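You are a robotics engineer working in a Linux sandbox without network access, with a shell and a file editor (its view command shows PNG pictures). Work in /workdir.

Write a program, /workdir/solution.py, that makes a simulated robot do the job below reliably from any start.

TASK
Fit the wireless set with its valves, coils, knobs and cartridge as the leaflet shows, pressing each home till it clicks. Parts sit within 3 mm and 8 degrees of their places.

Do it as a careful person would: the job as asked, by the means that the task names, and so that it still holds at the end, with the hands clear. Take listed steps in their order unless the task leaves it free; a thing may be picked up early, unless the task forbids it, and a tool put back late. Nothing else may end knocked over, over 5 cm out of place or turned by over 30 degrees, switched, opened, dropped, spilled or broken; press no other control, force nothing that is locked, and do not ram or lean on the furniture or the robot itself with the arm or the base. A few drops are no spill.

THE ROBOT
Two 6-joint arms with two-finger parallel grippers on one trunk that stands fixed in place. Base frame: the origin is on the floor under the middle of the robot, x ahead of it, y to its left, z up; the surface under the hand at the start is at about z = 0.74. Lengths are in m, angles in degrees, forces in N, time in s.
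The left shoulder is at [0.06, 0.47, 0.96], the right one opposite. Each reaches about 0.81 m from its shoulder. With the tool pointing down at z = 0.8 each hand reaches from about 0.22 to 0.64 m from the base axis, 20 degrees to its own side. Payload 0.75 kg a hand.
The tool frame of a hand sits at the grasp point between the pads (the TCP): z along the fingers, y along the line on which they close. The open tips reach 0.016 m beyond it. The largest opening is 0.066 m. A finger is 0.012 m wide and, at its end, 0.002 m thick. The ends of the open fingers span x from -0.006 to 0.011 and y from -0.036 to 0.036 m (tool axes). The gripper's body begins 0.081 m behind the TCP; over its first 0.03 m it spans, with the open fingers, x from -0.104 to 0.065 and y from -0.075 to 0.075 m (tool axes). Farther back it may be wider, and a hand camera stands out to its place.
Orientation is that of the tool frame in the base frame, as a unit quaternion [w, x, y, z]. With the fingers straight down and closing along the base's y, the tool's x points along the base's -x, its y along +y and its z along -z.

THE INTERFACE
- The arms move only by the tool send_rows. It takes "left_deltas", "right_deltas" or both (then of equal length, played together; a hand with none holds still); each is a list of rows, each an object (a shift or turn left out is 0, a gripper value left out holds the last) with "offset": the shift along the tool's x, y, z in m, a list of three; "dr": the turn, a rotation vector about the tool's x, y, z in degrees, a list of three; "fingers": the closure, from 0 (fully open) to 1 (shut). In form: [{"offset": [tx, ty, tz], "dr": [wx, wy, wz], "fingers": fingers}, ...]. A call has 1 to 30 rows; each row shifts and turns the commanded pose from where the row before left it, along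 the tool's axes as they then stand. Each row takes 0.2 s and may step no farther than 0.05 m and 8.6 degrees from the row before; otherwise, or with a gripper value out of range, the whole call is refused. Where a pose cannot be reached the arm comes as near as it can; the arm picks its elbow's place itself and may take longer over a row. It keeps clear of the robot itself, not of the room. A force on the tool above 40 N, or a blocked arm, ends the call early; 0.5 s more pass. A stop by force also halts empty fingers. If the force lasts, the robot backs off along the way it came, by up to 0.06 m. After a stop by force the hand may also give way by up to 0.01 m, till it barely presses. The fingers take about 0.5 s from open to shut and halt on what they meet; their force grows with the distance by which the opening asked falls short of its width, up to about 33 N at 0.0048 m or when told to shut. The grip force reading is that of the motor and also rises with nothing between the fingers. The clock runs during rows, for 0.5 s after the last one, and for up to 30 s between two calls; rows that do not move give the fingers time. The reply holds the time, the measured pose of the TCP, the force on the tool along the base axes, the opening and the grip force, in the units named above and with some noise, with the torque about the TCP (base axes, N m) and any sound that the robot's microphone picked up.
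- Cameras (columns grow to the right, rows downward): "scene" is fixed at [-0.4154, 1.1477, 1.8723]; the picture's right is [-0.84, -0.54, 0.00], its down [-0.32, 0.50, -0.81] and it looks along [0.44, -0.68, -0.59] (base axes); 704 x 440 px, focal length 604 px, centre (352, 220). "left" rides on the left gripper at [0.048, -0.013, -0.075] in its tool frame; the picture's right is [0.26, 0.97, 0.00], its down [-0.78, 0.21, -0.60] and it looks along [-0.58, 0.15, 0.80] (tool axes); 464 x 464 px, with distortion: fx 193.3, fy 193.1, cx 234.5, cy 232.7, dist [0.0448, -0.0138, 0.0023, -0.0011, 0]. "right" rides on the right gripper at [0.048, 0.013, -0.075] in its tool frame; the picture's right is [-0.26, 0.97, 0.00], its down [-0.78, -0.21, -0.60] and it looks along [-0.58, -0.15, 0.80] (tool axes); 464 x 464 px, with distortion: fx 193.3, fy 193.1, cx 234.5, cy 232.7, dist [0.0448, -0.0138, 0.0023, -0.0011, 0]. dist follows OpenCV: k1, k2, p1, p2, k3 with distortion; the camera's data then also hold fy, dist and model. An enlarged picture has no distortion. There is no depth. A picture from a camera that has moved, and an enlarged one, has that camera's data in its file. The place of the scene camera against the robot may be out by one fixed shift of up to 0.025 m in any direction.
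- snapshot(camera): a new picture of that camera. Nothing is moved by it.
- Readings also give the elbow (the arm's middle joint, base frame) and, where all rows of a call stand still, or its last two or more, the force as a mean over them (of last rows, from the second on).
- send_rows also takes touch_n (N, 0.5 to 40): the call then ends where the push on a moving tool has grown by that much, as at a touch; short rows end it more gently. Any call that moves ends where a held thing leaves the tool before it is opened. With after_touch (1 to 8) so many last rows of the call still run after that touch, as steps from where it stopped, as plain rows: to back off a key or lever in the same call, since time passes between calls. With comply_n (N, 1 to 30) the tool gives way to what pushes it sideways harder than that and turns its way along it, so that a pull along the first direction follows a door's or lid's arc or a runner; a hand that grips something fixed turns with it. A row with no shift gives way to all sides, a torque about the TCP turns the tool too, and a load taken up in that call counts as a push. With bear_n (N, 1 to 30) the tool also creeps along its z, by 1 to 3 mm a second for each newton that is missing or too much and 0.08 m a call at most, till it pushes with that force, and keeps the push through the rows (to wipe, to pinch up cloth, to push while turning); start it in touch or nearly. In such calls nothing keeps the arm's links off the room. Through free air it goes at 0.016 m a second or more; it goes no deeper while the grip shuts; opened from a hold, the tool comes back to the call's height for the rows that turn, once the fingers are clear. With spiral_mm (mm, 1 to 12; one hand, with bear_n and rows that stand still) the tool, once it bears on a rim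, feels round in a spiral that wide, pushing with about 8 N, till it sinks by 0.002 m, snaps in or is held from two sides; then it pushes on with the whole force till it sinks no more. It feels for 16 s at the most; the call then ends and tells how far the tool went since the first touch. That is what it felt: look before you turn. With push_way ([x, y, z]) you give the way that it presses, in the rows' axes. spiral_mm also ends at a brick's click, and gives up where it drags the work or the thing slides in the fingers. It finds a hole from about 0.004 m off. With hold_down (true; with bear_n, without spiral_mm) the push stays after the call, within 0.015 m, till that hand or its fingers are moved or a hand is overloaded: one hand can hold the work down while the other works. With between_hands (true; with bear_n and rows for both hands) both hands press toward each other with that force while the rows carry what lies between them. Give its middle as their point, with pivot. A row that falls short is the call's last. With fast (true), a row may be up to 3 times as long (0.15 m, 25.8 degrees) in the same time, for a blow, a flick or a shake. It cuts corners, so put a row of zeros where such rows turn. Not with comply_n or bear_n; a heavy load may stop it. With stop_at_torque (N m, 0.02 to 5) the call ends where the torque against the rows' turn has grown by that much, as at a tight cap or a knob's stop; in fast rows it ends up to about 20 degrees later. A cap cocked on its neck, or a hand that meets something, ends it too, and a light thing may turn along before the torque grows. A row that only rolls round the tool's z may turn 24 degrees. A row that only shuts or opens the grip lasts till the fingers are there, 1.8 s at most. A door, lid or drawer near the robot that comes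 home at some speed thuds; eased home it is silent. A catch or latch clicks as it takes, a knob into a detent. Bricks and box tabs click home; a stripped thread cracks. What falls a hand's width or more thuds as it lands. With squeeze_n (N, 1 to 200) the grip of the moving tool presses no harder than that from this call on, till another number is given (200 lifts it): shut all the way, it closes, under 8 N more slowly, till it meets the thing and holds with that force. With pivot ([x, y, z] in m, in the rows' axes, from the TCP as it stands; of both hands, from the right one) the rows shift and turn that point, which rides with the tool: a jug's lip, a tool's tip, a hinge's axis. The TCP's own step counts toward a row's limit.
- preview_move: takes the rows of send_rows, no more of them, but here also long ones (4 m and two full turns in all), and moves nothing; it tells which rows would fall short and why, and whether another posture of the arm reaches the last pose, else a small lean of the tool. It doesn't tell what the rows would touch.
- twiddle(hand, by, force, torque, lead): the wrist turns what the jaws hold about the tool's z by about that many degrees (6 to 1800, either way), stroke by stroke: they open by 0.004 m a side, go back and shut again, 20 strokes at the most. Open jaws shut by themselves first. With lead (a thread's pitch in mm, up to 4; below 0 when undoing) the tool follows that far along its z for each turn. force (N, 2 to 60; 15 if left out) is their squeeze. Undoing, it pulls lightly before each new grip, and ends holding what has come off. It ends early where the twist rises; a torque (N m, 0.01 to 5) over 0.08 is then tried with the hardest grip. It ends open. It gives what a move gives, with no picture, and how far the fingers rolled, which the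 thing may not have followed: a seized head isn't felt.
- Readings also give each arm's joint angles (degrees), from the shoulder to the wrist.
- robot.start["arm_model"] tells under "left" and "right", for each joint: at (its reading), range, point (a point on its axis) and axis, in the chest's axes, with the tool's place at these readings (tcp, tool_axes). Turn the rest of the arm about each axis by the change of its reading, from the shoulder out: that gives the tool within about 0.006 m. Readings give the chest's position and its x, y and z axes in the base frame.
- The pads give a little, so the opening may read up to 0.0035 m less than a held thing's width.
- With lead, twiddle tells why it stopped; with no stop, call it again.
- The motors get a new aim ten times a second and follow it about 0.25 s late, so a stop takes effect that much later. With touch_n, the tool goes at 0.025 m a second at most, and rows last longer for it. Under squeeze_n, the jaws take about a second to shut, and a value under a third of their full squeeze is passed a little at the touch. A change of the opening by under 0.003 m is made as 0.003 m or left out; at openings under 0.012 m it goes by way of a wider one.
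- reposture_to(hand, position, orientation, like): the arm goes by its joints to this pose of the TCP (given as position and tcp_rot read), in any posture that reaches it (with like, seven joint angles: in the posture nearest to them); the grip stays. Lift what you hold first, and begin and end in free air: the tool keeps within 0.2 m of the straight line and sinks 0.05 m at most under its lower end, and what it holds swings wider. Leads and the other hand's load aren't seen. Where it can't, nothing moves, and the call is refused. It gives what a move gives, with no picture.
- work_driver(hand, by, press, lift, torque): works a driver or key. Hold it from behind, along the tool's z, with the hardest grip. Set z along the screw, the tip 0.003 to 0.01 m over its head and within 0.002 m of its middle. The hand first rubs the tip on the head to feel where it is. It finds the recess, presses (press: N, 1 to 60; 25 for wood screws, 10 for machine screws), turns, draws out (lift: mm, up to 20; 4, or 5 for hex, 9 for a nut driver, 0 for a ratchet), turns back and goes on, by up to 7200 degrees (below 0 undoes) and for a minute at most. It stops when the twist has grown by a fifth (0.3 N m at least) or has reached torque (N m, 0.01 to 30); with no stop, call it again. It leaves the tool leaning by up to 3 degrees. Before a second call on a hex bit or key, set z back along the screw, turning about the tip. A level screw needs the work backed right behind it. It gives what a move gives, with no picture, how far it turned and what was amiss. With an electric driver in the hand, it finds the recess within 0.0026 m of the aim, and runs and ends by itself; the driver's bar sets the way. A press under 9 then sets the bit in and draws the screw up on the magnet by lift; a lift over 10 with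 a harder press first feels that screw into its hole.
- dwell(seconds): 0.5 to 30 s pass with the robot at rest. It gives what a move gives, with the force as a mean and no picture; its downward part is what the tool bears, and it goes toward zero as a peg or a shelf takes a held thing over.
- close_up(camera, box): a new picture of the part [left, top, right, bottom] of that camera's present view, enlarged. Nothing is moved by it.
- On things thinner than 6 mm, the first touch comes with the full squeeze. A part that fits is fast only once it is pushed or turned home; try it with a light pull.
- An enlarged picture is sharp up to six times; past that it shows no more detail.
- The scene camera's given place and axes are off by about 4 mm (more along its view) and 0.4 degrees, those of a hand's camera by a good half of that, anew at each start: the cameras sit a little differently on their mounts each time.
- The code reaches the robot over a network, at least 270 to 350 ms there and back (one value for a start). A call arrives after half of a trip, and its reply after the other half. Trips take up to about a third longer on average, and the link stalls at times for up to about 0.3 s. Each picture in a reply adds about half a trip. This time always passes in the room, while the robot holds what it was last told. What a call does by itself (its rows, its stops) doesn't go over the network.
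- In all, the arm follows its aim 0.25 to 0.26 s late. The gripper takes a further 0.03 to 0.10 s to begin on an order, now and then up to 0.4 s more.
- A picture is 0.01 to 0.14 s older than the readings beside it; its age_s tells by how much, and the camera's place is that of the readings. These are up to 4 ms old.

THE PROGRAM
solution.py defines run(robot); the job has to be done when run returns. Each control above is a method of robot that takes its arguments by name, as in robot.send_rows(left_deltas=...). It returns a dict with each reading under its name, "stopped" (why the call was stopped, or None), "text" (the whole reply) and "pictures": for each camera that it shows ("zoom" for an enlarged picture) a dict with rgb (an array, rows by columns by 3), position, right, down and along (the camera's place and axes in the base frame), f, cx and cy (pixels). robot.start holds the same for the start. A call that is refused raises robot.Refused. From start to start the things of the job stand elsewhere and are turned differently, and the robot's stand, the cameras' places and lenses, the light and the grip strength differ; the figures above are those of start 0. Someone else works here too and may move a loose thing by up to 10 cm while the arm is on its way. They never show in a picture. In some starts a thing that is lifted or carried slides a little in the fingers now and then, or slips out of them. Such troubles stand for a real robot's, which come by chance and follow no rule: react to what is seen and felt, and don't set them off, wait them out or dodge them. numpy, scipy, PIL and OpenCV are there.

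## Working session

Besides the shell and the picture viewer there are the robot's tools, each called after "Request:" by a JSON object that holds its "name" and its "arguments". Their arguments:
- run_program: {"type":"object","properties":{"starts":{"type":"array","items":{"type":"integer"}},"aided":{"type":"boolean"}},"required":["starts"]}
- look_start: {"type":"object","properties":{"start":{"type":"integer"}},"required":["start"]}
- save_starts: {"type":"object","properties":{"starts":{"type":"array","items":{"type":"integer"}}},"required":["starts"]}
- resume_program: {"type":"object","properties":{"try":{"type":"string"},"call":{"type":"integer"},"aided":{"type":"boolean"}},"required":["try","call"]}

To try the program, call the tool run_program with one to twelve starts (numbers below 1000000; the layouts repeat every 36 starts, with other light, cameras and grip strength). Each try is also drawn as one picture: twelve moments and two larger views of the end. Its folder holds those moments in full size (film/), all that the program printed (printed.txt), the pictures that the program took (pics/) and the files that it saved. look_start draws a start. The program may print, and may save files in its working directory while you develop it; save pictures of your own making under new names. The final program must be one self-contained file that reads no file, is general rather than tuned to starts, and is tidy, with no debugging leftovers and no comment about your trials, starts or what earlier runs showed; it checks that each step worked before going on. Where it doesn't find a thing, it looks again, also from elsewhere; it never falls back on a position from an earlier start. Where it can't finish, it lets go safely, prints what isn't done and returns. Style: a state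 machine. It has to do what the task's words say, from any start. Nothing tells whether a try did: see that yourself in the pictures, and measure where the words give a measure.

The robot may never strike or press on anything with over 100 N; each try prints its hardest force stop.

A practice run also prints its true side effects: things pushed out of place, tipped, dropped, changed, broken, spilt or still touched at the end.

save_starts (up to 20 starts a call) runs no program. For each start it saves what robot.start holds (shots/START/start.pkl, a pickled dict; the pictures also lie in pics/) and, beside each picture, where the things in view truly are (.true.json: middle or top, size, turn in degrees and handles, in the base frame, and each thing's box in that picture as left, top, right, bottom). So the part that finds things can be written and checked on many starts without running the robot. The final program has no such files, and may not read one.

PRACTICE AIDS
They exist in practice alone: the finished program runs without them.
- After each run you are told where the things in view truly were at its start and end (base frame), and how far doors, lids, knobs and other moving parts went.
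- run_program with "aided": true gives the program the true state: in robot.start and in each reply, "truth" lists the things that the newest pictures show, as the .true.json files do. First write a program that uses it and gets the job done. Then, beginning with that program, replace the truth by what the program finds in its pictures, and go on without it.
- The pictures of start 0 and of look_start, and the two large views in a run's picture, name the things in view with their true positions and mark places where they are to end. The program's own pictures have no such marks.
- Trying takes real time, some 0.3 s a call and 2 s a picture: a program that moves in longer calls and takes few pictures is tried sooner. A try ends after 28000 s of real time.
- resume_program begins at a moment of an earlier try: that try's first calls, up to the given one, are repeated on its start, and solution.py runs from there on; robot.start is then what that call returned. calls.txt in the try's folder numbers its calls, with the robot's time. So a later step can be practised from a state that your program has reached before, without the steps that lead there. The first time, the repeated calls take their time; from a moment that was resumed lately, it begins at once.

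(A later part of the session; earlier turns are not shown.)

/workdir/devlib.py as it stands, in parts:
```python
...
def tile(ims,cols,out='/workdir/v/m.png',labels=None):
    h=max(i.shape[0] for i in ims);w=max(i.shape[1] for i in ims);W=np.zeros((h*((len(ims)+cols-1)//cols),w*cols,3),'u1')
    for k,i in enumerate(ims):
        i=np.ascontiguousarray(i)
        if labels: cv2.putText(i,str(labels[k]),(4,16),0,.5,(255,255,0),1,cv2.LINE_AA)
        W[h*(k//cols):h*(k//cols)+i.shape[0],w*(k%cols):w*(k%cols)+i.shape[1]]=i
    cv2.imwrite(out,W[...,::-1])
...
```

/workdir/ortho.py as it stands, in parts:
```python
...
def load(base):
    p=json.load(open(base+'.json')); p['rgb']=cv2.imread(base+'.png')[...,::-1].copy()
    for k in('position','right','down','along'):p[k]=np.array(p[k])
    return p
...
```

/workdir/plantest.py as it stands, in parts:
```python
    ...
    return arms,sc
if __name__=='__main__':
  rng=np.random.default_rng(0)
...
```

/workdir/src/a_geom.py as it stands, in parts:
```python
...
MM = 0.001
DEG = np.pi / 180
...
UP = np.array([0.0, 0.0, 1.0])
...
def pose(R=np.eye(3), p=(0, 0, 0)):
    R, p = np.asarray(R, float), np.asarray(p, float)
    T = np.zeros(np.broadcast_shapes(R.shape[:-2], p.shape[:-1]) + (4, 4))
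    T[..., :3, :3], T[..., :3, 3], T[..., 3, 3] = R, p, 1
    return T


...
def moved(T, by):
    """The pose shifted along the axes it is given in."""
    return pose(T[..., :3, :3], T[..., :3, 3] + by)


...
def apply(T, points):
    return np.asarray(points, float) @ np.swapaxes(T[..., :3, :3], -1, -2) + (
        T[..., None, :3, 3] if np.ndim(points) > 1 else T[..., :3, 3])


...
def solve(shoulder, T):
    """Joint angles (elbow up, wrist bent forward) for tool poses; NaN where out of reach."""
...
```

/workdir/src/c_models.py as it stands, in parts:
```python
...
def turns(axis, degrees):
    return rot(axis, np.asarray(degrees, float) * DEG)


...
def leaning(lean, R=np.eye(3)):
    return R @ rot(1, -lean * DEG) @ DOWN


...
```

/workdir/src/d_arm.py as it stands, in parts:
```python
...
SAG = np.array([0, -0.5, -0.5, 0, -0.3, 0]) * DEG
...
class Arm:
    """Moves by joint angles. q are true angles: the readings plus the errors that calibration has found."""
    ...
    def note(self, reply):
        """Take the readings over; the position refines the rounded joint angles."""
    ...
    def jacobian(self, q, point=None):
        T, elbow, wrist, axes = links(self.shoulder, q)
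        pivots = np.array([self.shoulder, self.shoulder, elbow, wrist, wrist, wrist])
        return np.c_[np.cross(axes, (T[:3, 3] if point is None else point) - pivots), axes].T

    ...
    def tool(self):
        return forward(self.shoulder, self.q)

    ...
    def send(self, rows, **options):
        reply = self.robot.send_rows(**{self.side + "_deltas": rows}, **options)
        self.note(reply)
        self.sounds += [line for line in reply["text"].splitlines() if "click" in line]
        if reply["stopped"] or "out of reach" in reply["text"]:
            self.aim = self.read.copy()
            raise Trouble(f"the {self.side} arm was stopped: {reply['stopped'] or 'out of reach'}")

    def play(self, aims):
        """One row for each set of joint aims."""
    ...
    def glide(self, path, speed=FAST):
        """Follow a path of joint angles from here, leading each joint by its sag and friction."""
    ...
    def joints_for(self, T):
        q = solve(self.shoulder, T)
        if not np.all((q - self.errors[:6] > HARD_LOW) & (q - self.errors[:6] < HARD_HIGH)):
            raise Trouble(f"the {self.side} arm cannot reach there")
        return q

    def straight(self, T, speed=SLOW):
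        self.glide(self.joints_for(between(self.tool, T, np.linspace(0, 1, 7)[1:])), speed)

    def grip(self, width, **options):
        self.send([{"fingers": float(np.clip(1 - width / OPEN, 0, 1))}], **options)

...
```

```bash
cd /workdir && cut -c1-200 runs/015_start0/trace.txt | grep -v 'merit 0.[012]. $'
```

```text
  calib 0 left 0.87 833 0 [-0.   0.5 -0.2 -3.  -2.4  0.2  0.  -0.2  0.3  0.  -0.  -0. ]
  measure 3 cartridge rest [495.5 195.4 747.6] merit 0.33 
  measure 4 cartridge rest [531.7 205.2 746.2] merit 0.33 
  measure 5 knob [249.8 236.6 745.9] merit 0.54 
  measure 6 knob [380.  209.  743.9] merit 0.86 
  measure 7 knob [249.7 236.7 745.8] merit 0.56 known
  measure 8 red coil [335.2 367.9 748.6] merit 0.62 
  measure 9 green coil [565.3  94.7 747.3] merit 0.35 
  calib 14 left 0.96 1068 [-0.6  2.4  1.4 -0.1 -0.1 -0.3] [-0.   0.3  0.1 -2.9 -2.2  0.2 -0.8 -0.   0.2  0.  -0.1 -0.1]
  measure 16 leaflet [764.2 -14.9 872.2] merit 0.60 
  measure 18 coil block [506.6 254.8 740.5] merit 0.94 
  measure 19 valve block [505.7 218.6 752.3] merit 0.67 
  measure 20 cartridge rest [533.1 304.9 745.4] merit 0.70 
  measure 22 green coil [579.1 114.3 753.3] merit 0.43 
  calib 23 left 0.84 248 [-3.1 -5.2  2.2 -0.7  0.2 -0.3] [-0.   0.2  0.3 -2.9 -2.4 -0.3 -1.1 -0.8 -0.4  0.  -0.1 -0. ]
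  measure 25 valve block [496.3 223.1 751.7] merit 0.65 known
  measure 26 cartridge rest [475.8 197.4 746.2] merit 0.44 
  measure 27 cartridge rest [477.7 303.6 746.2] merit 0.48 
  measure 28 green coil [578.3 120.1 752.4] merit 0.56 
  calib 29 left 0.95 324 [-2.2 -0.8  2.7  0.3 -0.2  0.2] [-0.  -0.1  0.6 -2.9 -2.3 -0.4 -1.5 -1.5 -0.4  0.1 -0.  -0. ]
  measure 32 knob [243.6 237.7 747.7] merit 0.64 known
  measure 33 knob [243.7 237.7 747.7] merit 0.66 known
  measure 34 red coil [328.9 374.8 750.3] merit 0.49 known
  calib 38 right 0.82 854 [13.6 11.5 -1.2 -0.3 -2.1 -1.6] [-0.6 -0.3  0.4  1.5 -2.1 -3.4 -0.7 -0.3  0.5  0.   0.1  0. ]
  measure 40 cartridge rest [ 625.  -298.6  746.6] merit 0.39 
  measure 41 cartridge [ 348.7 -267.7  741.2] merit 0.72 
  measure 43 valve [ 413.4 -459.7  753.8] merit 0.78 
  calib 44 right 0.84 982 [-0.1 -0.1  1.9 -0.6 -0.4  0. ] [-0.6 -0.3  0.7  1.5 -2.6 -3.7 -0.1 -0.5 -0.1 -0.1  0.1  0. ]
  measure 47 valve block [ 607.8 -378.6  748.1] merit 1.00 
  measure 51 coil block [ 610.6 -350.3  752.4] merit 0.30 
  measure 57 valve [ 472.9 -537.1  754.8] merit 0.67 
  measure 58 valve [ 683.9 -478.5  754.8] merit 0.75 
  measure 59 valve [ 413.1 -458.7  756.1] merit 0.74 known
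  measure 61 cartridge rest [ 389.7 -346.7  739.3] merit 0.72 
bounds [ 162.5  830.  -750.   542.5] [('knob', array([249.2, 243.2, 747.6]), 0.66), ('knob', array([380.8, 221.1, 744.9]), 0.86), ('red coil', array([330.4, 378.3, 750.8]), 0.62), ('leaflet', array([7
MOVE cartridge right 2.7236399199863888 0.0
  measure 67 cartridge [ 341.9 -264.6  739.4] merit 0.63 known
  measure 68 cartridge [ 341.6 -264.3  740.1] merit 0.62 known
at grip [ 1.5 -0.6 -3.2  0.3  0.3  0.7] [0.3 0.1 6.3]
at grip [ 1.4 -0.6 -3.2  0.3  0.1 -0.1] [-2.7 -3.  13. ]
width 10.5 11.0
held 69 [ 0.9  3.1  0.5  0.  -0.8  0.3] merit 0.53
seat 71 set [ 3.3 -2.2 -0.5  0.5  0.3  0.2] 0.85 357 part [ 0.3  0.1 -0.7  0.   0.6  0.3] 0.58 160
   off [-2.4  0.8 39.4 -0.9 -0.2 -0.3] force [-0.3 -1.4  0.3]
   miss [0.6 1.5 0.4]
seat 73 set [ 3.5 -2.2 -0.5  0.5  0.2  0.3] 0.82 307 part [ 0.1  0.  -0.3  0.   0.3 -0.1] 0.74 193
   off [-2.   0.5 19.6 -0.   0.5 -0.1] force [ 0.6  0.2 -0.5]
   miss [-0.1  0.1  0. ]
seat 75 set [ 3.3 -2.  -0.3  0.5  0.1  0.2] 0.81 277 part [ 0.3  0.1 -0.8 -0.   0.8 -0.2] 0.71 189
   off [-0.3 -0.  11.7 -0.1  1.   0.2] force [-0.3 -0.3  0. ]
   miss [-1.8 -1.6 -1.2]
seat 77 set [ 3.8 -2.5 -0.6  0.4  0.1  0.3] 0.79 261 part [-0.1  0.   0.   0.   0.   0.1] 0.66 171
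   off [ 1.4 -1.4  7.9 -0.  -0.4  0.1] force [-4.1 -6.9 -0.4]
  reply t=150.9 {'bear_n': 25, 'spiral_mm': 4} None ['the right tool went since the first touch: [0.0, 0.0024, -0.0085]']
seat 79 set [ 3.5 -1.8 -0.2  0.5  0.1  0.2] 0.72 278 part [-0.2 -0.5 -0.7  0.3 -0.5  0.9] 0.27 66
   off [-3.8 -0.5 -2.6  1.5  0.5 -1.5] force [ 1.3 -2.9 10.6]
MOVE knob left 0.5024480845896967 10.000000000000012
  measure 80 knob [379.7 222.7 747.3] merit 0.78 known
  measure 81 knob [380.2 223.5 747.3] merit 0.75 known
at grip [ 0.2  0.4 -0.8 -0.1  0.1 -0.1] [-1.   2.1  0.3]
width 29.6 30.5
held 82 [-0.9 -0.2 -0.4 -0.2  1.1 -0.1] merit 0.69
seat 84 set [-3.4 -2.1 -0.1 -0.6  0.2  0.2] 0.83 352 part [ 0.7 -0.1 -1.1  0.3 -0.7  0.2] 0.82 485
   off [ 2.7  0.1 52.6  0.5 -0.7 -0.5] force [-2.8  3.8 -0.9]
   miss [-1.1  0.9  0.1]
seat 86 set [-3.4 -1.1 -0.8  0.1  0.1  0.2] 0.82 289 part [-0.4  0.1  0.7 -0.1  1.3 -0.2] 0.81 502
   off [-0.8 -1.1 31.9 -1.3  1.5  0.1] force [-0.9  1.9 -1. ]
   miss [ 0.  -2.6  1.2]
seat 88 set [-3.6 -1.6 -0.6 -0.2  0.2  0.1] 0.81 288 part [ 0.  -0.1 -0.  -0.3  0.1  0.1] 0.83 501
   off [ 2.7  0.1 23.7  0.5 -0.2 -0. ] force [ 1.5 -1.5 -0.5]
   miss [-3.4  0.9 -2.2]
seat 90 set [-3.7 -1.8 -0.9 -0.   0.2  0.1] 0.82 291 part [-0.  -0.   0.1 -0.2 -0.  -0. ] 0.82 507
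   off [-0.7 -3.2 19.1 -0.1  0.5 -0.1] force [-0.1  0.  -0.2]
  reply t=220.5 {'bear_n': 25, 'spiral_mm': 4} None ['the left tool went since the first touch: [0.0017, -0.0008, 0.0]']
seat 92 set [-3.2 -1.9 -0.4 -0.1  0.1  0. ] 0.82 292 part [-0.1 -0.1 -0.1 -0.2  0.7  0.1] 0.82 490
   off [ 4.   2.5 14.6  1.1 -0.6 -0.5] force [-0.4  0.3  9.3]
MOVE knob left 0.6015379027302586 40.00000000000001
  measure 93 knob [245.7 247.8 748. ] merit 0.73 known
  measure 94 knob [245.9 247.5 748.8] merit 0.69 known
at grip [-0.4  0.2 -2.4 -0.1 -0.4  0.1] [1.4 1.5 4.8]
at grip [-0.5  0.2 -2.2 -0.3 -0.4 -0. ] [-0.9  3.2 10.4]
width 29.3 30.5
held 95 [-1.4 -0.3 -0.1 -1.4 -0.3 -2.4] merit 0.59
seat 97 set [-2.8 -0.8 -1.1 -0.5  0.2  0.1] 0.81 337 part [-0.3  0.1  0.6  0.5  1.7  1.1] 0.68 485
   off [-5.4 17.5 32.   3.1 -2.3 -2.3] force [-3.4 10.2 -0.6]
   miss [-14.4  -6.5   0.1]
seat 99 set [-2.7 -1.3 -1.5 -0.5  0.2  0.1] 0.74 335 part [-0.   0.   0.   0.1  0.   0. ] 0.70 478
   off [-11.   12.2  31.3   1.    0.7  -1.3] force [-2.4  3.   1. ]
   miss [-0.9  0.6 -4.1]
seat 101 set [-3.1 -1.9 -1.  -0.9  0.2 -0.1] 0.84 206 part [-0.1  0.   0.2 -0.5  0.1 -0.1] 0.70 510
   off [-0.2  0.4 17.9 -0.3 -0.5  0.5] force [ 0.3 -0.1  0.2]
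   miss [-1.1 -0.  -3. ]
seat 103 set [-3.3 -1.1 -0.5 -0.6  0.2 -0.1] 0.81 195 part [ 0.   0.  -0.   0.1 -0.1 -0. ] 0.70 511
   off [-0.6  1.7 17.6  0.4  0.1  0. ] force [ 1.8 -5.3 -0.2]
  reply t=285.5 {'bear_n': 25, 'spiral_mm': 4} stopped in row 10 (left hand): it sank and bears again, or is held from two sides; the commanded pose is now the measured one ['the left tool went since 
cpu 28.938833942000002
```

```bash
cd /workdir && cat src/e6.py src/e7.py; head -c 2500 runs/011_start8/printed.txt; echo; head -c 2500 runs/012_start8/printed.txt
```

```text
import pickle
DOWN=np.diag([-1.,1,-1])
def run(robot):
    rng=np.random.default_rng(1);out=[];np.set_printoptions(precision=2,suppress=True,linewidth=150)
    for s,sg,spots in(('left',-1,[(.62,.38,0,0),(.62,.38,0,45),(.62,.38,-60,40)]),('right',1,[(.7,-.5,0,40),(.29,-.33,30,0),(.68,-.5,60,45)])):
        A=Arm(robot,s);home=np.radians([-sg*10,-20,95,0,100,0]);A.glide([home]);A.grip(0)
        for x,y,yaw,tilt in spots:
            R=rot(2,yaw*DEG)@rot(1,-tilt*DEG)@DOWN;T=pose(R,np.array([x,y,.78])-R[:,2]*.016)
            q=solve(A.shoulder,moved(T,.1*UP));print(s,q/DEG)
            if joint_margin(q)<0:continue
            A.glide([q]);print('arrive',A.miss(q)/MM);A.straight(T)
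            for k in range(4):
                q=A.joints_for(T@from_step(rng.normal(size=6)*np.r_[[1.5*MM]*3,[.7*DEG]*3]));m=[A.miss(q)]
                for i in range(4):A.nudge(q);m.append(A.miss(q))
                A.send([{}]*10);print(np.array(m)/MM,'2.5s later %.2f'%(A.miss(q)/MM))
            print('lead',A.lead/DEG,'fric',A.friction/DEG)
            D=[]
            try:
              a0=forward(A.shoulder,A.aim)
              for i in range(45):
                a0=moved(a0,-.003*UP);A.play([solve(A.shoulder,a0)]*3);A.send([{}]*3) if A.force[2]>8 else 0;D.append((A.aim,A.read,A.force,A.lead.copy()))
                if norm(A.force)>27:break
              for d in([4,0,0],[0,0,0],[-4,0,0],[0,0,0],[0,6,0],[0,-6,0],[0,0,0]):
                A.play([solve(A.shoulder,moved(a0,np.array(d)*MM))]*3);A.send([{}]*3);D.append((A.aim,A.read,A.force,A.lead.copy()))
            except Trouble as e: print(e)
            out.append((s,D));A.straight(moved(T,.1*UP))
        A.glide([home])
    pickle.dump(out,open('out.pkl','wb'))
import pickle
def run(robot):
    A=Arm(robot,'right');r0=A.read.copy()
    def go(steps,**k):
        A.send([{'offset':(np.array(s[:3])*MM).tolist(),'dr':list(s[3:])} for s in steps],**k)
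    for ax in(3,4,5):
        print('axis',ax);L=[]
        for i in range(24):
            s=np.zeros(6);s[ax]=.15;go([s]);L.append((A.read-r0)/DEG)
        for j in(3,4,5): print(j,' '.join('%.1f'%x[j] for x in L))
        go([-s*24]);print(((A.read-r0)/DEG).round(2))

axis 3
3 0.1 -0.1 -0.1 -0.1 -0.1 -0.3 -0.3 -0.5 -0.5 -0.5 -0.7 -0.7 -0.9 -0.9 -0.9 -1.2 -1.2 -1.4 -1.4 -1.4 -1.6 -1.6 -1.8 -1.8
4 0.1 0.5 0.5 0.5 0.5 0.9 0.8 1.3 1.3 1.3 1.7 1.7 2.0 2.0 2.0 2.5 2.5 2.7 2.7 2.7 3.0 3.0 3.4 3.4
5 0.0 0.0 0.0 0.0 0.0 0.0 0.0 0.1 0.1 0.1 0.2 0.2 0.4 0.4 0.4 0.4 0.4 0.6 0.6 0.6 0.7 0.7 0.7 0.7
[ 0.25  0.95 -0.63 -0.07  0.41  0.4 ]
axis 4
3 -0.1 -0.1 0.4 0.4 0.4 0.4 0.4 1.0 1.0 1.0 1.0 1.5 1.5 1.5 1.5 1.6 1.6 2.1 2.1 2.1 2.3 2.3 2.3 2.3
4 0.0 -0.0 0.4 0.4 0.4 0.5 0.5 0.9 0.9 0.9 1.0 1.5 1.5 1.5 1.5 1.9 1.9 1.9 1.9 1.9 2.6 2.6 2.9 2.9
5 0.2 0.2 0.0 0.0 0.0 0.0 0.0 -0.3 -0.3 -0.3 -0.3 -0.6 -0.6 -0.6 -0.6 -0.6 -0.6 -0.8 -0.8 -0.9 -1.1 -1.1 -1.1 -1.1
[-0.37  1.01 -0.81  0.31  0.39 -0.6 ]
axis 5
3 0.2 0.2 0.2 0.2 0.2 0.2 0.2 0.1 0.1 0.1 0.1 0.1 0.1 0.1 0.1 0.1 0.1 0.1 0.1 0.1 0.1 0.1 0.1 0.1
4 0.1 0.2 -0.1 -0.1 0.1 0.1 0.1 -0.2 -0.2 -0.2 -0.2 -0.1 -0.1 0.0 0.0 -0.0 0.0 0.0 0.0 0.0 0.0 0.0 0.0 0.1
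5 -0.6 -0.1 -0.1 -0.1 0.4 0.4 0.4 1.0 1.0 1.0 1.4 1.4 1.4 1.9 1.9 1.9 2.2 2.3 2.3 2.8 2.8 2.8 3.2 3.2
[-0.19  0.44 -0.07  0.11  0.06  0.3 ]
```

```bash
cd /workdir && cat > src/e9.py <<'EOF'
import pickle
def run(robot):
    np.set_printoptions(precision=2,suppress=True,linewidth=190)
    A=Arm(robot,'right');Arm(robot,'left').glide([np.radians([0,-20,95,0,100,0])])
    q=A.joints_for(pose(leaning(45,turns(2,40)),(.5,-.1,.95)));A.glide([q]);print(q/DEG)
    E=np.eye(6)*DEG
    for wig in(0,1.5):
      for j in range(5):
        a=A.aim.copy();A.play(np.linspace(a-2*E[j],a,6));r0=A.read.copy();L=[]
        for i in range(12):
            a=a+.05*E[j];A.play([a+wig*E[5],a] if wig else [a,a]);L.append((A.read-r0)/DEG)
        print('wig',wig,'j',j,np.array(L)[:,j],'others',np.abs(np.delete(np.array(L),j,1)).max(0))
        A.play([a-.6*E[j]])
    for j in range(5):
        L=[]
        for sg in(1,-1,1,-1):
            a=q+SAG;A.play(np.linspace(A.aim,a-2*sg*E[j],4)[1:]);A.play(list(np.linspace(a-2*sg*E[j],a,6))[1:-1]+[a+1.5*E[5],a]);L.append((A.read-a)[j]/DEG);A.send([{}]*10);L.append((A.read-a)[j]/DEG)
        print('band',j,np.array(L))
EOF
cat src/a_geom.py src/b_shapes.py src/c_models.py src/d_arm.py src/e9.py > solution.py
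```

```text
(no output)
```

Request:
{"name": "run_program", "arguments": {"starts": [0]}}

```text
start 0: the program ran to its end; ended at 320 s after 202 calls; force stops 0; side effects: none; picture: runs/016_start0/film.png
truly, at the start (base frame, m): wireless set middle [0.414, -0.041, 0.782], turned -94.0 degrees; radio valve middle [0.676, -0.481, 0.758], turned -41.0 degrees; radio valve middle [0.403, -0.458, 0.758], turned -50.0 degrees; radio valve middle [0.462, -0.536, 0.758], turned -84.0 degrees; red coil middle [0.325, 0.384, 0.749], turned 5.0 degrees; green coil middle [0.579, 0.129, 0.749], turned -155.0 degrees; tuning knob middle [0.373, 0.22, 0.751], turned 179.0 degrees; tuning knob middle [0.242, 0.245, 0.751], turned -23.0 degrees; yellow cartridge middle [0.34, -0.265, 0.746], turned -13.0 degrees; coil block middle [0.495, 0.264, 0.752], turned -90.0 degrees; cartridge rest middle [0.38, -0.346, 0.746], turned -90.0 degrees
truly, at the end (base frame, m): wireless set middle [0.414, -0.041, 0.782], turned -94.0 degrees; radio valve middle [0.403, -0.458, 0.758], turned -50.0 degrees; radio valve middle [0.462, -0.536, 0.758], turned -84.0 degrees; red coil middle [0.325, 0.384, 0.749], turned 5.0 degrees; green coil middle [0.579, 0.129, 0.749], turned -155.0 degrees; tuning knob middle [0.373, 0.22, 0.751], turned 179.0 degrees; tuning knob middle [0.242, 0.245, 0.751], turned -23.0 degrees; leaflet middle [0.765, 0.005, 0.873], turned -91.0 degrees; cartridge rest middle [0.38, -0.346, 0.746], turned -90.0 degrees; valve block middle [0.594, -0.378, 0.752], turned -94.0 degrees; coil block middle [0.495, 0.264, 0.752], turned -90.0 degrees
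[40.08 20.83 94.42 -0.17 19.75  0.22]
wig 0 j 0 [-0.    0.15  0.15  0.15  0.16  0.19  0.32  0.34  0.34  0.36  0.41  0.43] others [0.02 0.08 1.5  0.43 1.2 ]
wig 0 j 1 [0.02 0.18 0.22 0.3  0.31 0.39 0.43 0.45 0.44 0.48 0.55 0.71] others [0.13 0.11 1.2  0.5  1.3 ]
wig 0 j 2 [0.19 0.26 0.33 0.39 0.41 0.44 0.46 0.49 0.54 0.64 0.7  0.72] others [0.04 0.1  0.81 0.38 0.8 ]
wig 0 j 3 [0.  0.  0.  1.6 1.6 1.6 1.6 1.6 1.6 1.6 1.6 1.6] others [0.04 0.06 0.13 0.21 0.8 ]
wig 0 j 4 [0.   0.96 0.94 0.97 0.96 0.96 0.95 0.95 0.95 0.94 1.3  1.29] others [0.03 0.02 0.21 0.9  0.4 ]
wig 1.5 j 0 [0.01 0.04 0.04 0.05 0.06 0.07 0.1  0.21 0.21 0.35 0.35 0.37] others [0.03 0.06 1.41 0.44 1.7 ]
wig 1.5 j 1 [0.29 0.32 0.33 0.34 0.32 0.41 0.49 0.49 0.55 0.69 0.65 0.67] others [0.05 0.1  1.3  0.31 1.2 ]
wig 1.5 j 2 [0.33 0.37 0.38 0.46 0.5  0.55 0.53 0.57 0.62 0.65 0.76 0.78] others [0.03 0.06 1.1  0.37 1.3 ]
wig 1.5 j 3 [1.  0.7 0.3 0.8 1.4 1.  1.1 1.5 1.4 1.2 1.2 1.4] others [0.04 0.05 0.15 0.37 0.9 ]
wig 1.5 j 4 [0.11 0.18 0.58 0.71 0.9  0.69 0.81 0.71 0.67 1.1  0.97 0.97] others [0.02 0.03 0.06 0.9  1.2 ]
band 0 [-0.39 -0.32  0.12  0.1  -0.37 -0.36  0.07  0.04]
band 1 [0.11 0.13 1.49 1.41 0.06 0.09 1.47 1.35]
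band 2 [0.54 0.63 1.26 1.21 0.57 0.64 1.21 1.18]
band 3 [0.27 0.57 0.27 0.17 0.88 0.88 0.17 0.06]
band 4 [ 0.53  0.64  0.23  0.23  0.14 -0.05  0.24  0.23]
```

```bash
cd /workdir && cat > src/e10.py <<'EOF'
import pickle
def run(robot):
    rng=np.random.default_rng(0);out=[]
    A=Arm(robot,'right');Arm(robot,'left').glide([np.radians([0,-20,95,0,100,0])])
    class Spy:
        def send_rows(self,**k):
            r=robot.send_rows(**k);self.r={a:b for a,b in r.items() if a.startswith('right') or a=='text'};return r
    A.robot=S=Spy()
    def go(tag,aims):
        a=A.aim.copy();A.play(aims);r=S.r;A.send([{}]*2);out.append((tag,a,np.array(aims),A.read.copy(),r,S.r))
    try:
      for k,(tilt,yaw,p) in enumerate(((10,20,(.42,-.2,.95)),(50,70,(.5,-.1,.95)))):
        q=A.joints_for(pose(leaning(tilt,turns(2,yaw)),p));A.glide([q]);print(q/DEG)
        for i in range(110):
            size=[.15,.4,1,2.5][i%4];d=rng.normal(size=6)*size*DEG*np.array([.5,.5,.5,1,1,1])
            if i%3==0: d=np.linalg.solve(A.jacobian(q),np.r_[rng.normal(size=3)*size*4*MM,0,0,0])
            d=d-.3*min(size,1)*(A.aim-q)
            go(('free',k),[A.aim+d] if i%5 else [A.aim+d*n for n in(.5,1,1.5)])
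      A.grip(0)
      for k,(tilt,yaw,p) in enumerate(((0,20,(.28,-.36,.79)),(45,30,(.54,-.25,.79)))):
        T=pose(leaning(tilt,turns(2,yaw)),p);A.glide([A.joints_for(moved(A.tool,.08*UP)),A.joints_for(moved(T,.15*UP)),A.joints_for(T)])
        for i in range(20):
            T=moved(T,-.003*UP);go(('down',k),[solve(A.shoulder,T)+SAG])
            if A.tool[2,3]-T[2,3]>.006:break
        q=A.read.copy();J=A.jacobian(q,apply(A.tool,[0,0,.016]))[:3];K=np.array([43,265,227,78,37,10.4])
        for F in[(0,0,-5),(0,0,-10),(0,0,-15),(0,0,-20),(0,0,-25),(3,0,-25),(0,3,-25),(-3,0,-25),(0,-3,-25),(0,0,-25),(0,0,-15),(0,0,-5)]:
            a=q+SAG+J.T@F/K;go(('press',k,F),list(np.linspace(A.aim,a,4)[1:]));print(F,A.force,((A.read-q)/DEG).round(1))
        A.straight(moved(A.tool,.1*UP))
    except Trouble as e: print(e)
    pickle.dump(out,open('out.pkl','wb'));print(S.r['text'])
EOF
cat src/a_geom.py src/b_shapes.py src/c_models.py src/d_arm.py src/e10.py > solution.py
```

```text
(no output)
```

Request:
{"name": "run_program", "arguments": {"starts": [0]}}

```text
start 0: the program crashed; ended at 475 s after 390 calls; force stops 0; side effects: none; picture: runs/017_start0/film.png
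truly, at the start (base frame, m): wireless set middle [0.414, -0.041, 0.782], turned -94.0 degrees; radio valve middle [0.676, -0.481, 0.758], turned -41.0 degrees; radio valve middle [0.403, -0.458, 0.758], turned -50.0 degrees; radio valve middle [0.462, -0.536, 0.758], turned -84.0 degrees; red coil middle [0.325, 0.384, 0.749], turned 5.0 degrees; green coil middle [0.579, 0.129, 0.749], turned -155.0 degrees; tuning knob middle [0.373, 0.22, 0.751], turned 179.0 degrees; tuning knob middle [0.242, 0.245, 0.751], turned -23.0 degrees; yellow cartridge middle [0.34, -0.265, 0.746], turned -13.0 degrees; coil block middle [0.495, 0.264, 0.752], turned -90.0 degrees; cartridge rest middle [0.38, -0.346, 0.746], turned -90.0 degrees
truly, at the end (base frame, m): wireless set middle [0.414, -0.041, 0.782], turned -94.0 degrees; radio valve middle [0.676, -0.481, 0.758], turned -41.0 degrees; radio valve middle [0.403, -0.458, 0.758], turned -50.0 degrees; radio valve middle [0.462, -0.536, 0.758], turned -84.0 degrees; red coil middle [0.325, 0.384, 0.749], turned 5.0 degrees; green coil middle [0.579, 0.129, 0.749], turned -155.0 degrees; tuning knob middle [0.373, 0.22, 0.751], turned 179.0 degrees; tuning knob middle [0.242, 0.245, 0.751], turned -23.0 degrees; leaflet middle [0.765, 0.005, 0.873], turned -91.0 degrees; cartridge rest middle [0.38, -0.346, 0.746], turned -90.0 degrees; valve block middle [0.594, -0.378, 0.752], turned -94.0 degrees; coil block middle [0.495, 0.264, 0.752], turned -90.0 degrees
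[38.2529546  14.07249524 93.35527943 -3.49623651 63.10905663 19.57654028]
[ 30.26758949  24.4771527   91.20211693  56.50647076  35.95546509
 -78.84903711]
Traceback (most recent call last):
  File "solution.py", line 842, in run
    go(('free',k),[A.aim+d] if i%5 else [A.aim+d*n for n in(.5,1,1.5)])
    ~~^^^^^^^^^^^^^^^^^^^^^^^^^^^^^^^^^^^^^^^^^^^^^^^^^^^^^^^^^^^^^^^^^
  File "solution.py", line 834, in go
    a=A.aim.copy();A.play(aims);r=S.r;A.send([{}]*2);out.append((tag,a,np.array(aims),A.read.copy(),r,S.r))
                   ~~~~~~^^^^^^
  File "solution.py", line 716, in play
    self.send([{"offset": step[:3].tolist(), "dr": (step[3:] / DEG).tolist()}
    ~~~~~~~~~^^^^^^^^^^^^^^^^^^^^^^^^^^^^^^^^^^^^^^^^^^^^^^^^^^^^^^^^^^^^^^^^
  File "solution.py", line 703, in send
    reply = self.robot.send_rows(**{self.side + "_deltas": rows}, **options)
  File "solution.py", line 831, in send_rows
    r=robot.send_rows(**k);self.r={a:b for a,b in r.items() if a.startswith('right') or a=='text'};return r
Refused: row 1 steps farther than a row can; nothing moved
```

```bash
cd /workdir && sed -i 's/            d=d-.3\*min(size,1)\*(A.aim-q)/            d=np.clip(d-.3*min(size,1)*(A.aim-q),-2.2*DEG,2.2*DEG)/; s/except Trouble as e/except Exception as e/' src/e10.py && cat src/a_geom.py src/b_shapes.py src/c_models.py src/d_arm.py src/e10.py > solution.py
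```

```text
(no output)
```

Request:
{"name": "run_program", "arguments": {"starts": [0]}}

```text
start 0: the program ran to its end; ended at 682 s after 546 calls; force stops 0; side effects: none; picture: runs/018_start0/film.png
truly, at the start (base frame, m): wireless set middle [0.414, -0.041, 0.782], turned -94.0 degrees; radio valve middle [0.676, -0.481, 0.758], turned -41.0 degrees; radio valve middle [0.403, -0.458, 0.758], turned -50.0 degrees; radio valve middle [0.462, -0.536, 0.758], turned -84.0 degrees; red coil middle [0.325, 0.384, 0.749], turned 5.0 degrees; green coil middle [0.579, 0.129, 0.749], turned -155.0 degrees; tuning knob middle [0.373, 0.22, 0.751], turned 179.0 degrees; tuning knob middle [0.242, 0.245, 0.751], turned -23.0 degrees; yellow cartridge middle [0.34, -0.265, 0.746], turned -13.0 degrees; coil block middle [0.495, 0.264, 0.752], turned -90.0 degrees; cartridge rest middle [0.38, -0.346, 0.746], turned -90.0 degrees
truly, at the end (base frame, m): wireless set middle [0.414, -0.041, 0.782], turned -94.0 degrees; radio valve middle [0.676, -0.481, 0.758], turned -41.0 degrees; radio valve middle [0.403, -0.458, 0.758], turned -50.0 degrees; radio valve middle [0.462, -0.536, 0.758], turned -84.0 degrees; red coil middle [0.325, 0.384, 0.749], turned 5.0 degrees; green coil middle [0.579, 0.129, 0.749], turned -155.0 degrees; tuning knob middle [0.373, 0.22, 0.751], turned 179.0 degrees; tuning knob middle [0.242, 0.245, 0.751], turned -23.0 degrees; valve block middle [0.594, -0.378, 0.752], turned -94.0 degrees; cartridge rest middle [0.38, -0.346, 0.746], turned -90.0 degrees; leaflet middle [0.765, 0.005, 0.873], turned -91.0 degrees
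4028]
[ 30.26758949  24.4771527   91.20211693  56.50647076  35.95546509
 -78.84903711]
(0, 0, -5) [2.76 2.3  0.38] [-0.  -0.1  0.2  0.3 -0.3 -0.4]
(0, 0, -10) [-0.65  2.23  4.1 ] [-0.1 -0.1  0.3  0.6 -0.4 -0.8]
(0, 0, -15) [1.61 3.3  8.  ] [-0.1 -0.2  0.3  0.6 -0.5 -0.8]
(0, 0, -20) [-0.82  2.29  6.1 ] [-0.1 -0.2  0.2  0.5 -0.3 -0.8]
(0, 0, -25) [ 0.73  2.22 16.08] [-0.1 -0.1  0.2  0.4 -0.3 -0.5]
(3, 0, -25) [-6.77  1.4  20.05] [ 0.1 -0.1  0.2 -0.5 -0.3  0.8]
(0, 3, -25) [-0.55 -3.27 16.29] [ 0.1 -0.1  0.2 -0.6 -0.3  0.8]
(-3, 0, -25) [ 4.99  1.85 10.78] [ 0.2 -0.2  0.2 -0.6 -0.2  0.5]
(0, -3, -25) [ 2.47  7.81 11.91] [ 0.  -0.1  0.2  0.  -0.3  0.1]
(0, 0, -25) [ 0.39  2.55 16.63] [-0.  -0.1  0.2  0.  -0.3  0.3]
(0, 0, -15) [-1.49  2.65 13.54] [-0.  -0.1  0.2  0.1 -0.3  0. ]
(0, 0, -5) [-1.82  0.64 -0.04] [-0.1 -0.1  0.1  0.2  0.1 -0.3]
(0, 0, -5) [2.37 2.78 3.85] [ 0.2 -0.2 -0.2  0.2 -0.9 -0.4]
(0, 0, -10) [6.54 3.93 8.27] [ 0.2 -0.2 -0.1  1.  -1.  -0.9]
(0, 0, -15) [ 6.73  5.32 10.25] [ 0.3 -0.4 -0.1  0.3 -1.7 -0.4]
(0, 0, -20) [ 8.44  5.38 15.65] [ 0.4 -0.5 -0.4  0.2 -2.6 -0.4]
(0, 0, -25) [10.23  5.92 20.26] [ 0.6 -0.5 -0.4  3.2 -2.9 -3.1]
(3, 0, -25) [ 5.96  7.91 19.7 ] [ 0.4 -0.5 -0.5  0.3 -2.9 -0.3]
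(0, 3, -25) [11.58  1.43 22.19] [ 0.6 -0.5 -0.4  3.  -2.9 -2.9]
(-3, 0, -25) [13.82  6.7  20.11] [ 0.6 -0.6 -0.4  2.2 -3.  -2.2]
(0, -3, -25) [10.65 11.54 19.72] [ 0.6 -0.5 -0.5  2.6 -3.1 -2.6]
(0, 0, -25) [ 9.38  5.8  22.62] [ 0.7 -0.6 -0.5  4.1 -3.2 -3.9]
(0, 0, -15) [ 4.5   4.69 15.12] [ 0.5 -0.5 -0.4  2.6 -2.6 -2.8]
(0, 0, -5) [2.85 2.2  4.57] [ 0.2 -0.4  0.1  1.1 -1.3 -1.1]
the right arm cannot reach there
time: 681.7
left_position: [0.3205, 0.4716, 1.1452]
left_tcp_rot: [0.048, -0.002, 0.999, -0.002]
left_wrist_force: [-0.3, 0.0, -0.7]
left_mean force: [-0.19, -0.12, -0.04]
left_wrist_torque: [-0.01, 0.02, 0.03]
left_width: 0.0659
left_grip_force: 0.1
left_joint angles: [-0.5, -20.1, 0.0, 94.3, 0.2, 100.4, -0.3]
left_elbow: [0.013, 0.47, 1.262]
right_position: [0.5371, -0.2536, 0.7635]
right_tcp_rot: [0.363, -0.237, 0.897, 0.09]
right_wrist_force: [3.3, 1.2, 5.8]
right_mean force: [2.85, 2.2, 4.57]
right_wrist_torque: [0.05, 0.06, -0.07]
right_width: 0.0
right_grip_force: 25.8
right_joint angles: [22.9, 37.2, 0.0, 111.2, 161.4, 12.8, -167.1]
right_elbow: [0.2709, -0.3809, 1.163]
right joints allow a turn about the tool's z of: [340.0, -10.0]
chest position: [-0.0, 0.0002, 0.96]
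chest axes: [[1.0, 0.0, 0.0], [0.0, 1.0, -0.0001], [0.0, 0.0001, 1.0]]
```

```bash
cd /workdir && cat > sysid.py <<'EOF'
from devlib import *
class Rb: start=pickle.load(open('shots/0/start.pkl','rb'))
A=Arm(Rb,'right');D=pickle.load(open('runs/018_start0/out.pkl','rb'))
R=[]
for tag,a0,aims,read,r1,r2 in D:
    J=A.jacobian(read);w=np.r_[r2['right_mean force'],r2['right_wrist_torque']];A.note(r1)
    R.append((tag,a0,aims,read,-J.T@w,A.read.copy()))
def plot(xs,ys,cs,lab,W=380,H=300):
    im=np.full((H,W,3),255,'u1');x0,x1,y0,y1=min(xs),max(xs),min(ys),max(ys)
    for x,y,c in zip(xs,ys,cs): cv2.circle(im,(int(8+(x-x0)/(x1-x0)*(W-16)),int(H-8-(y-y0)/(y1-y0)*(H-36))),2,c,-1)
    cv2.putText(im,'%s x %.2f..%.2f y %.2f..%.2f'%(lab,x0,x1,y0,y1),(3,14),0,.42,(0,0,0),1,cv2.LINE_AA);cv2.rectangle(im,(0,0),(W-1,H-1),(0,0,0));return im
if __name__=='__main__':
  C={('free',0):(255,0,0),('free',1):(0,0,255)};ims=[]
  for sel in(R,[r for r in R if r[0][0]=='free']):
    for j in range(6): ims.append(plot([(r[2][-1]-r[3])[j]/DEG for r in sel],[r[4][j] for r in sel],[C.get(r[0][:2],(0,160,0) if r[0][1]==0 else (0,0,0)) for r in sel],'j%d'%j))
  tile(ims,3)
EOF
python3 sysid.py
```

```text
(no output)
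```

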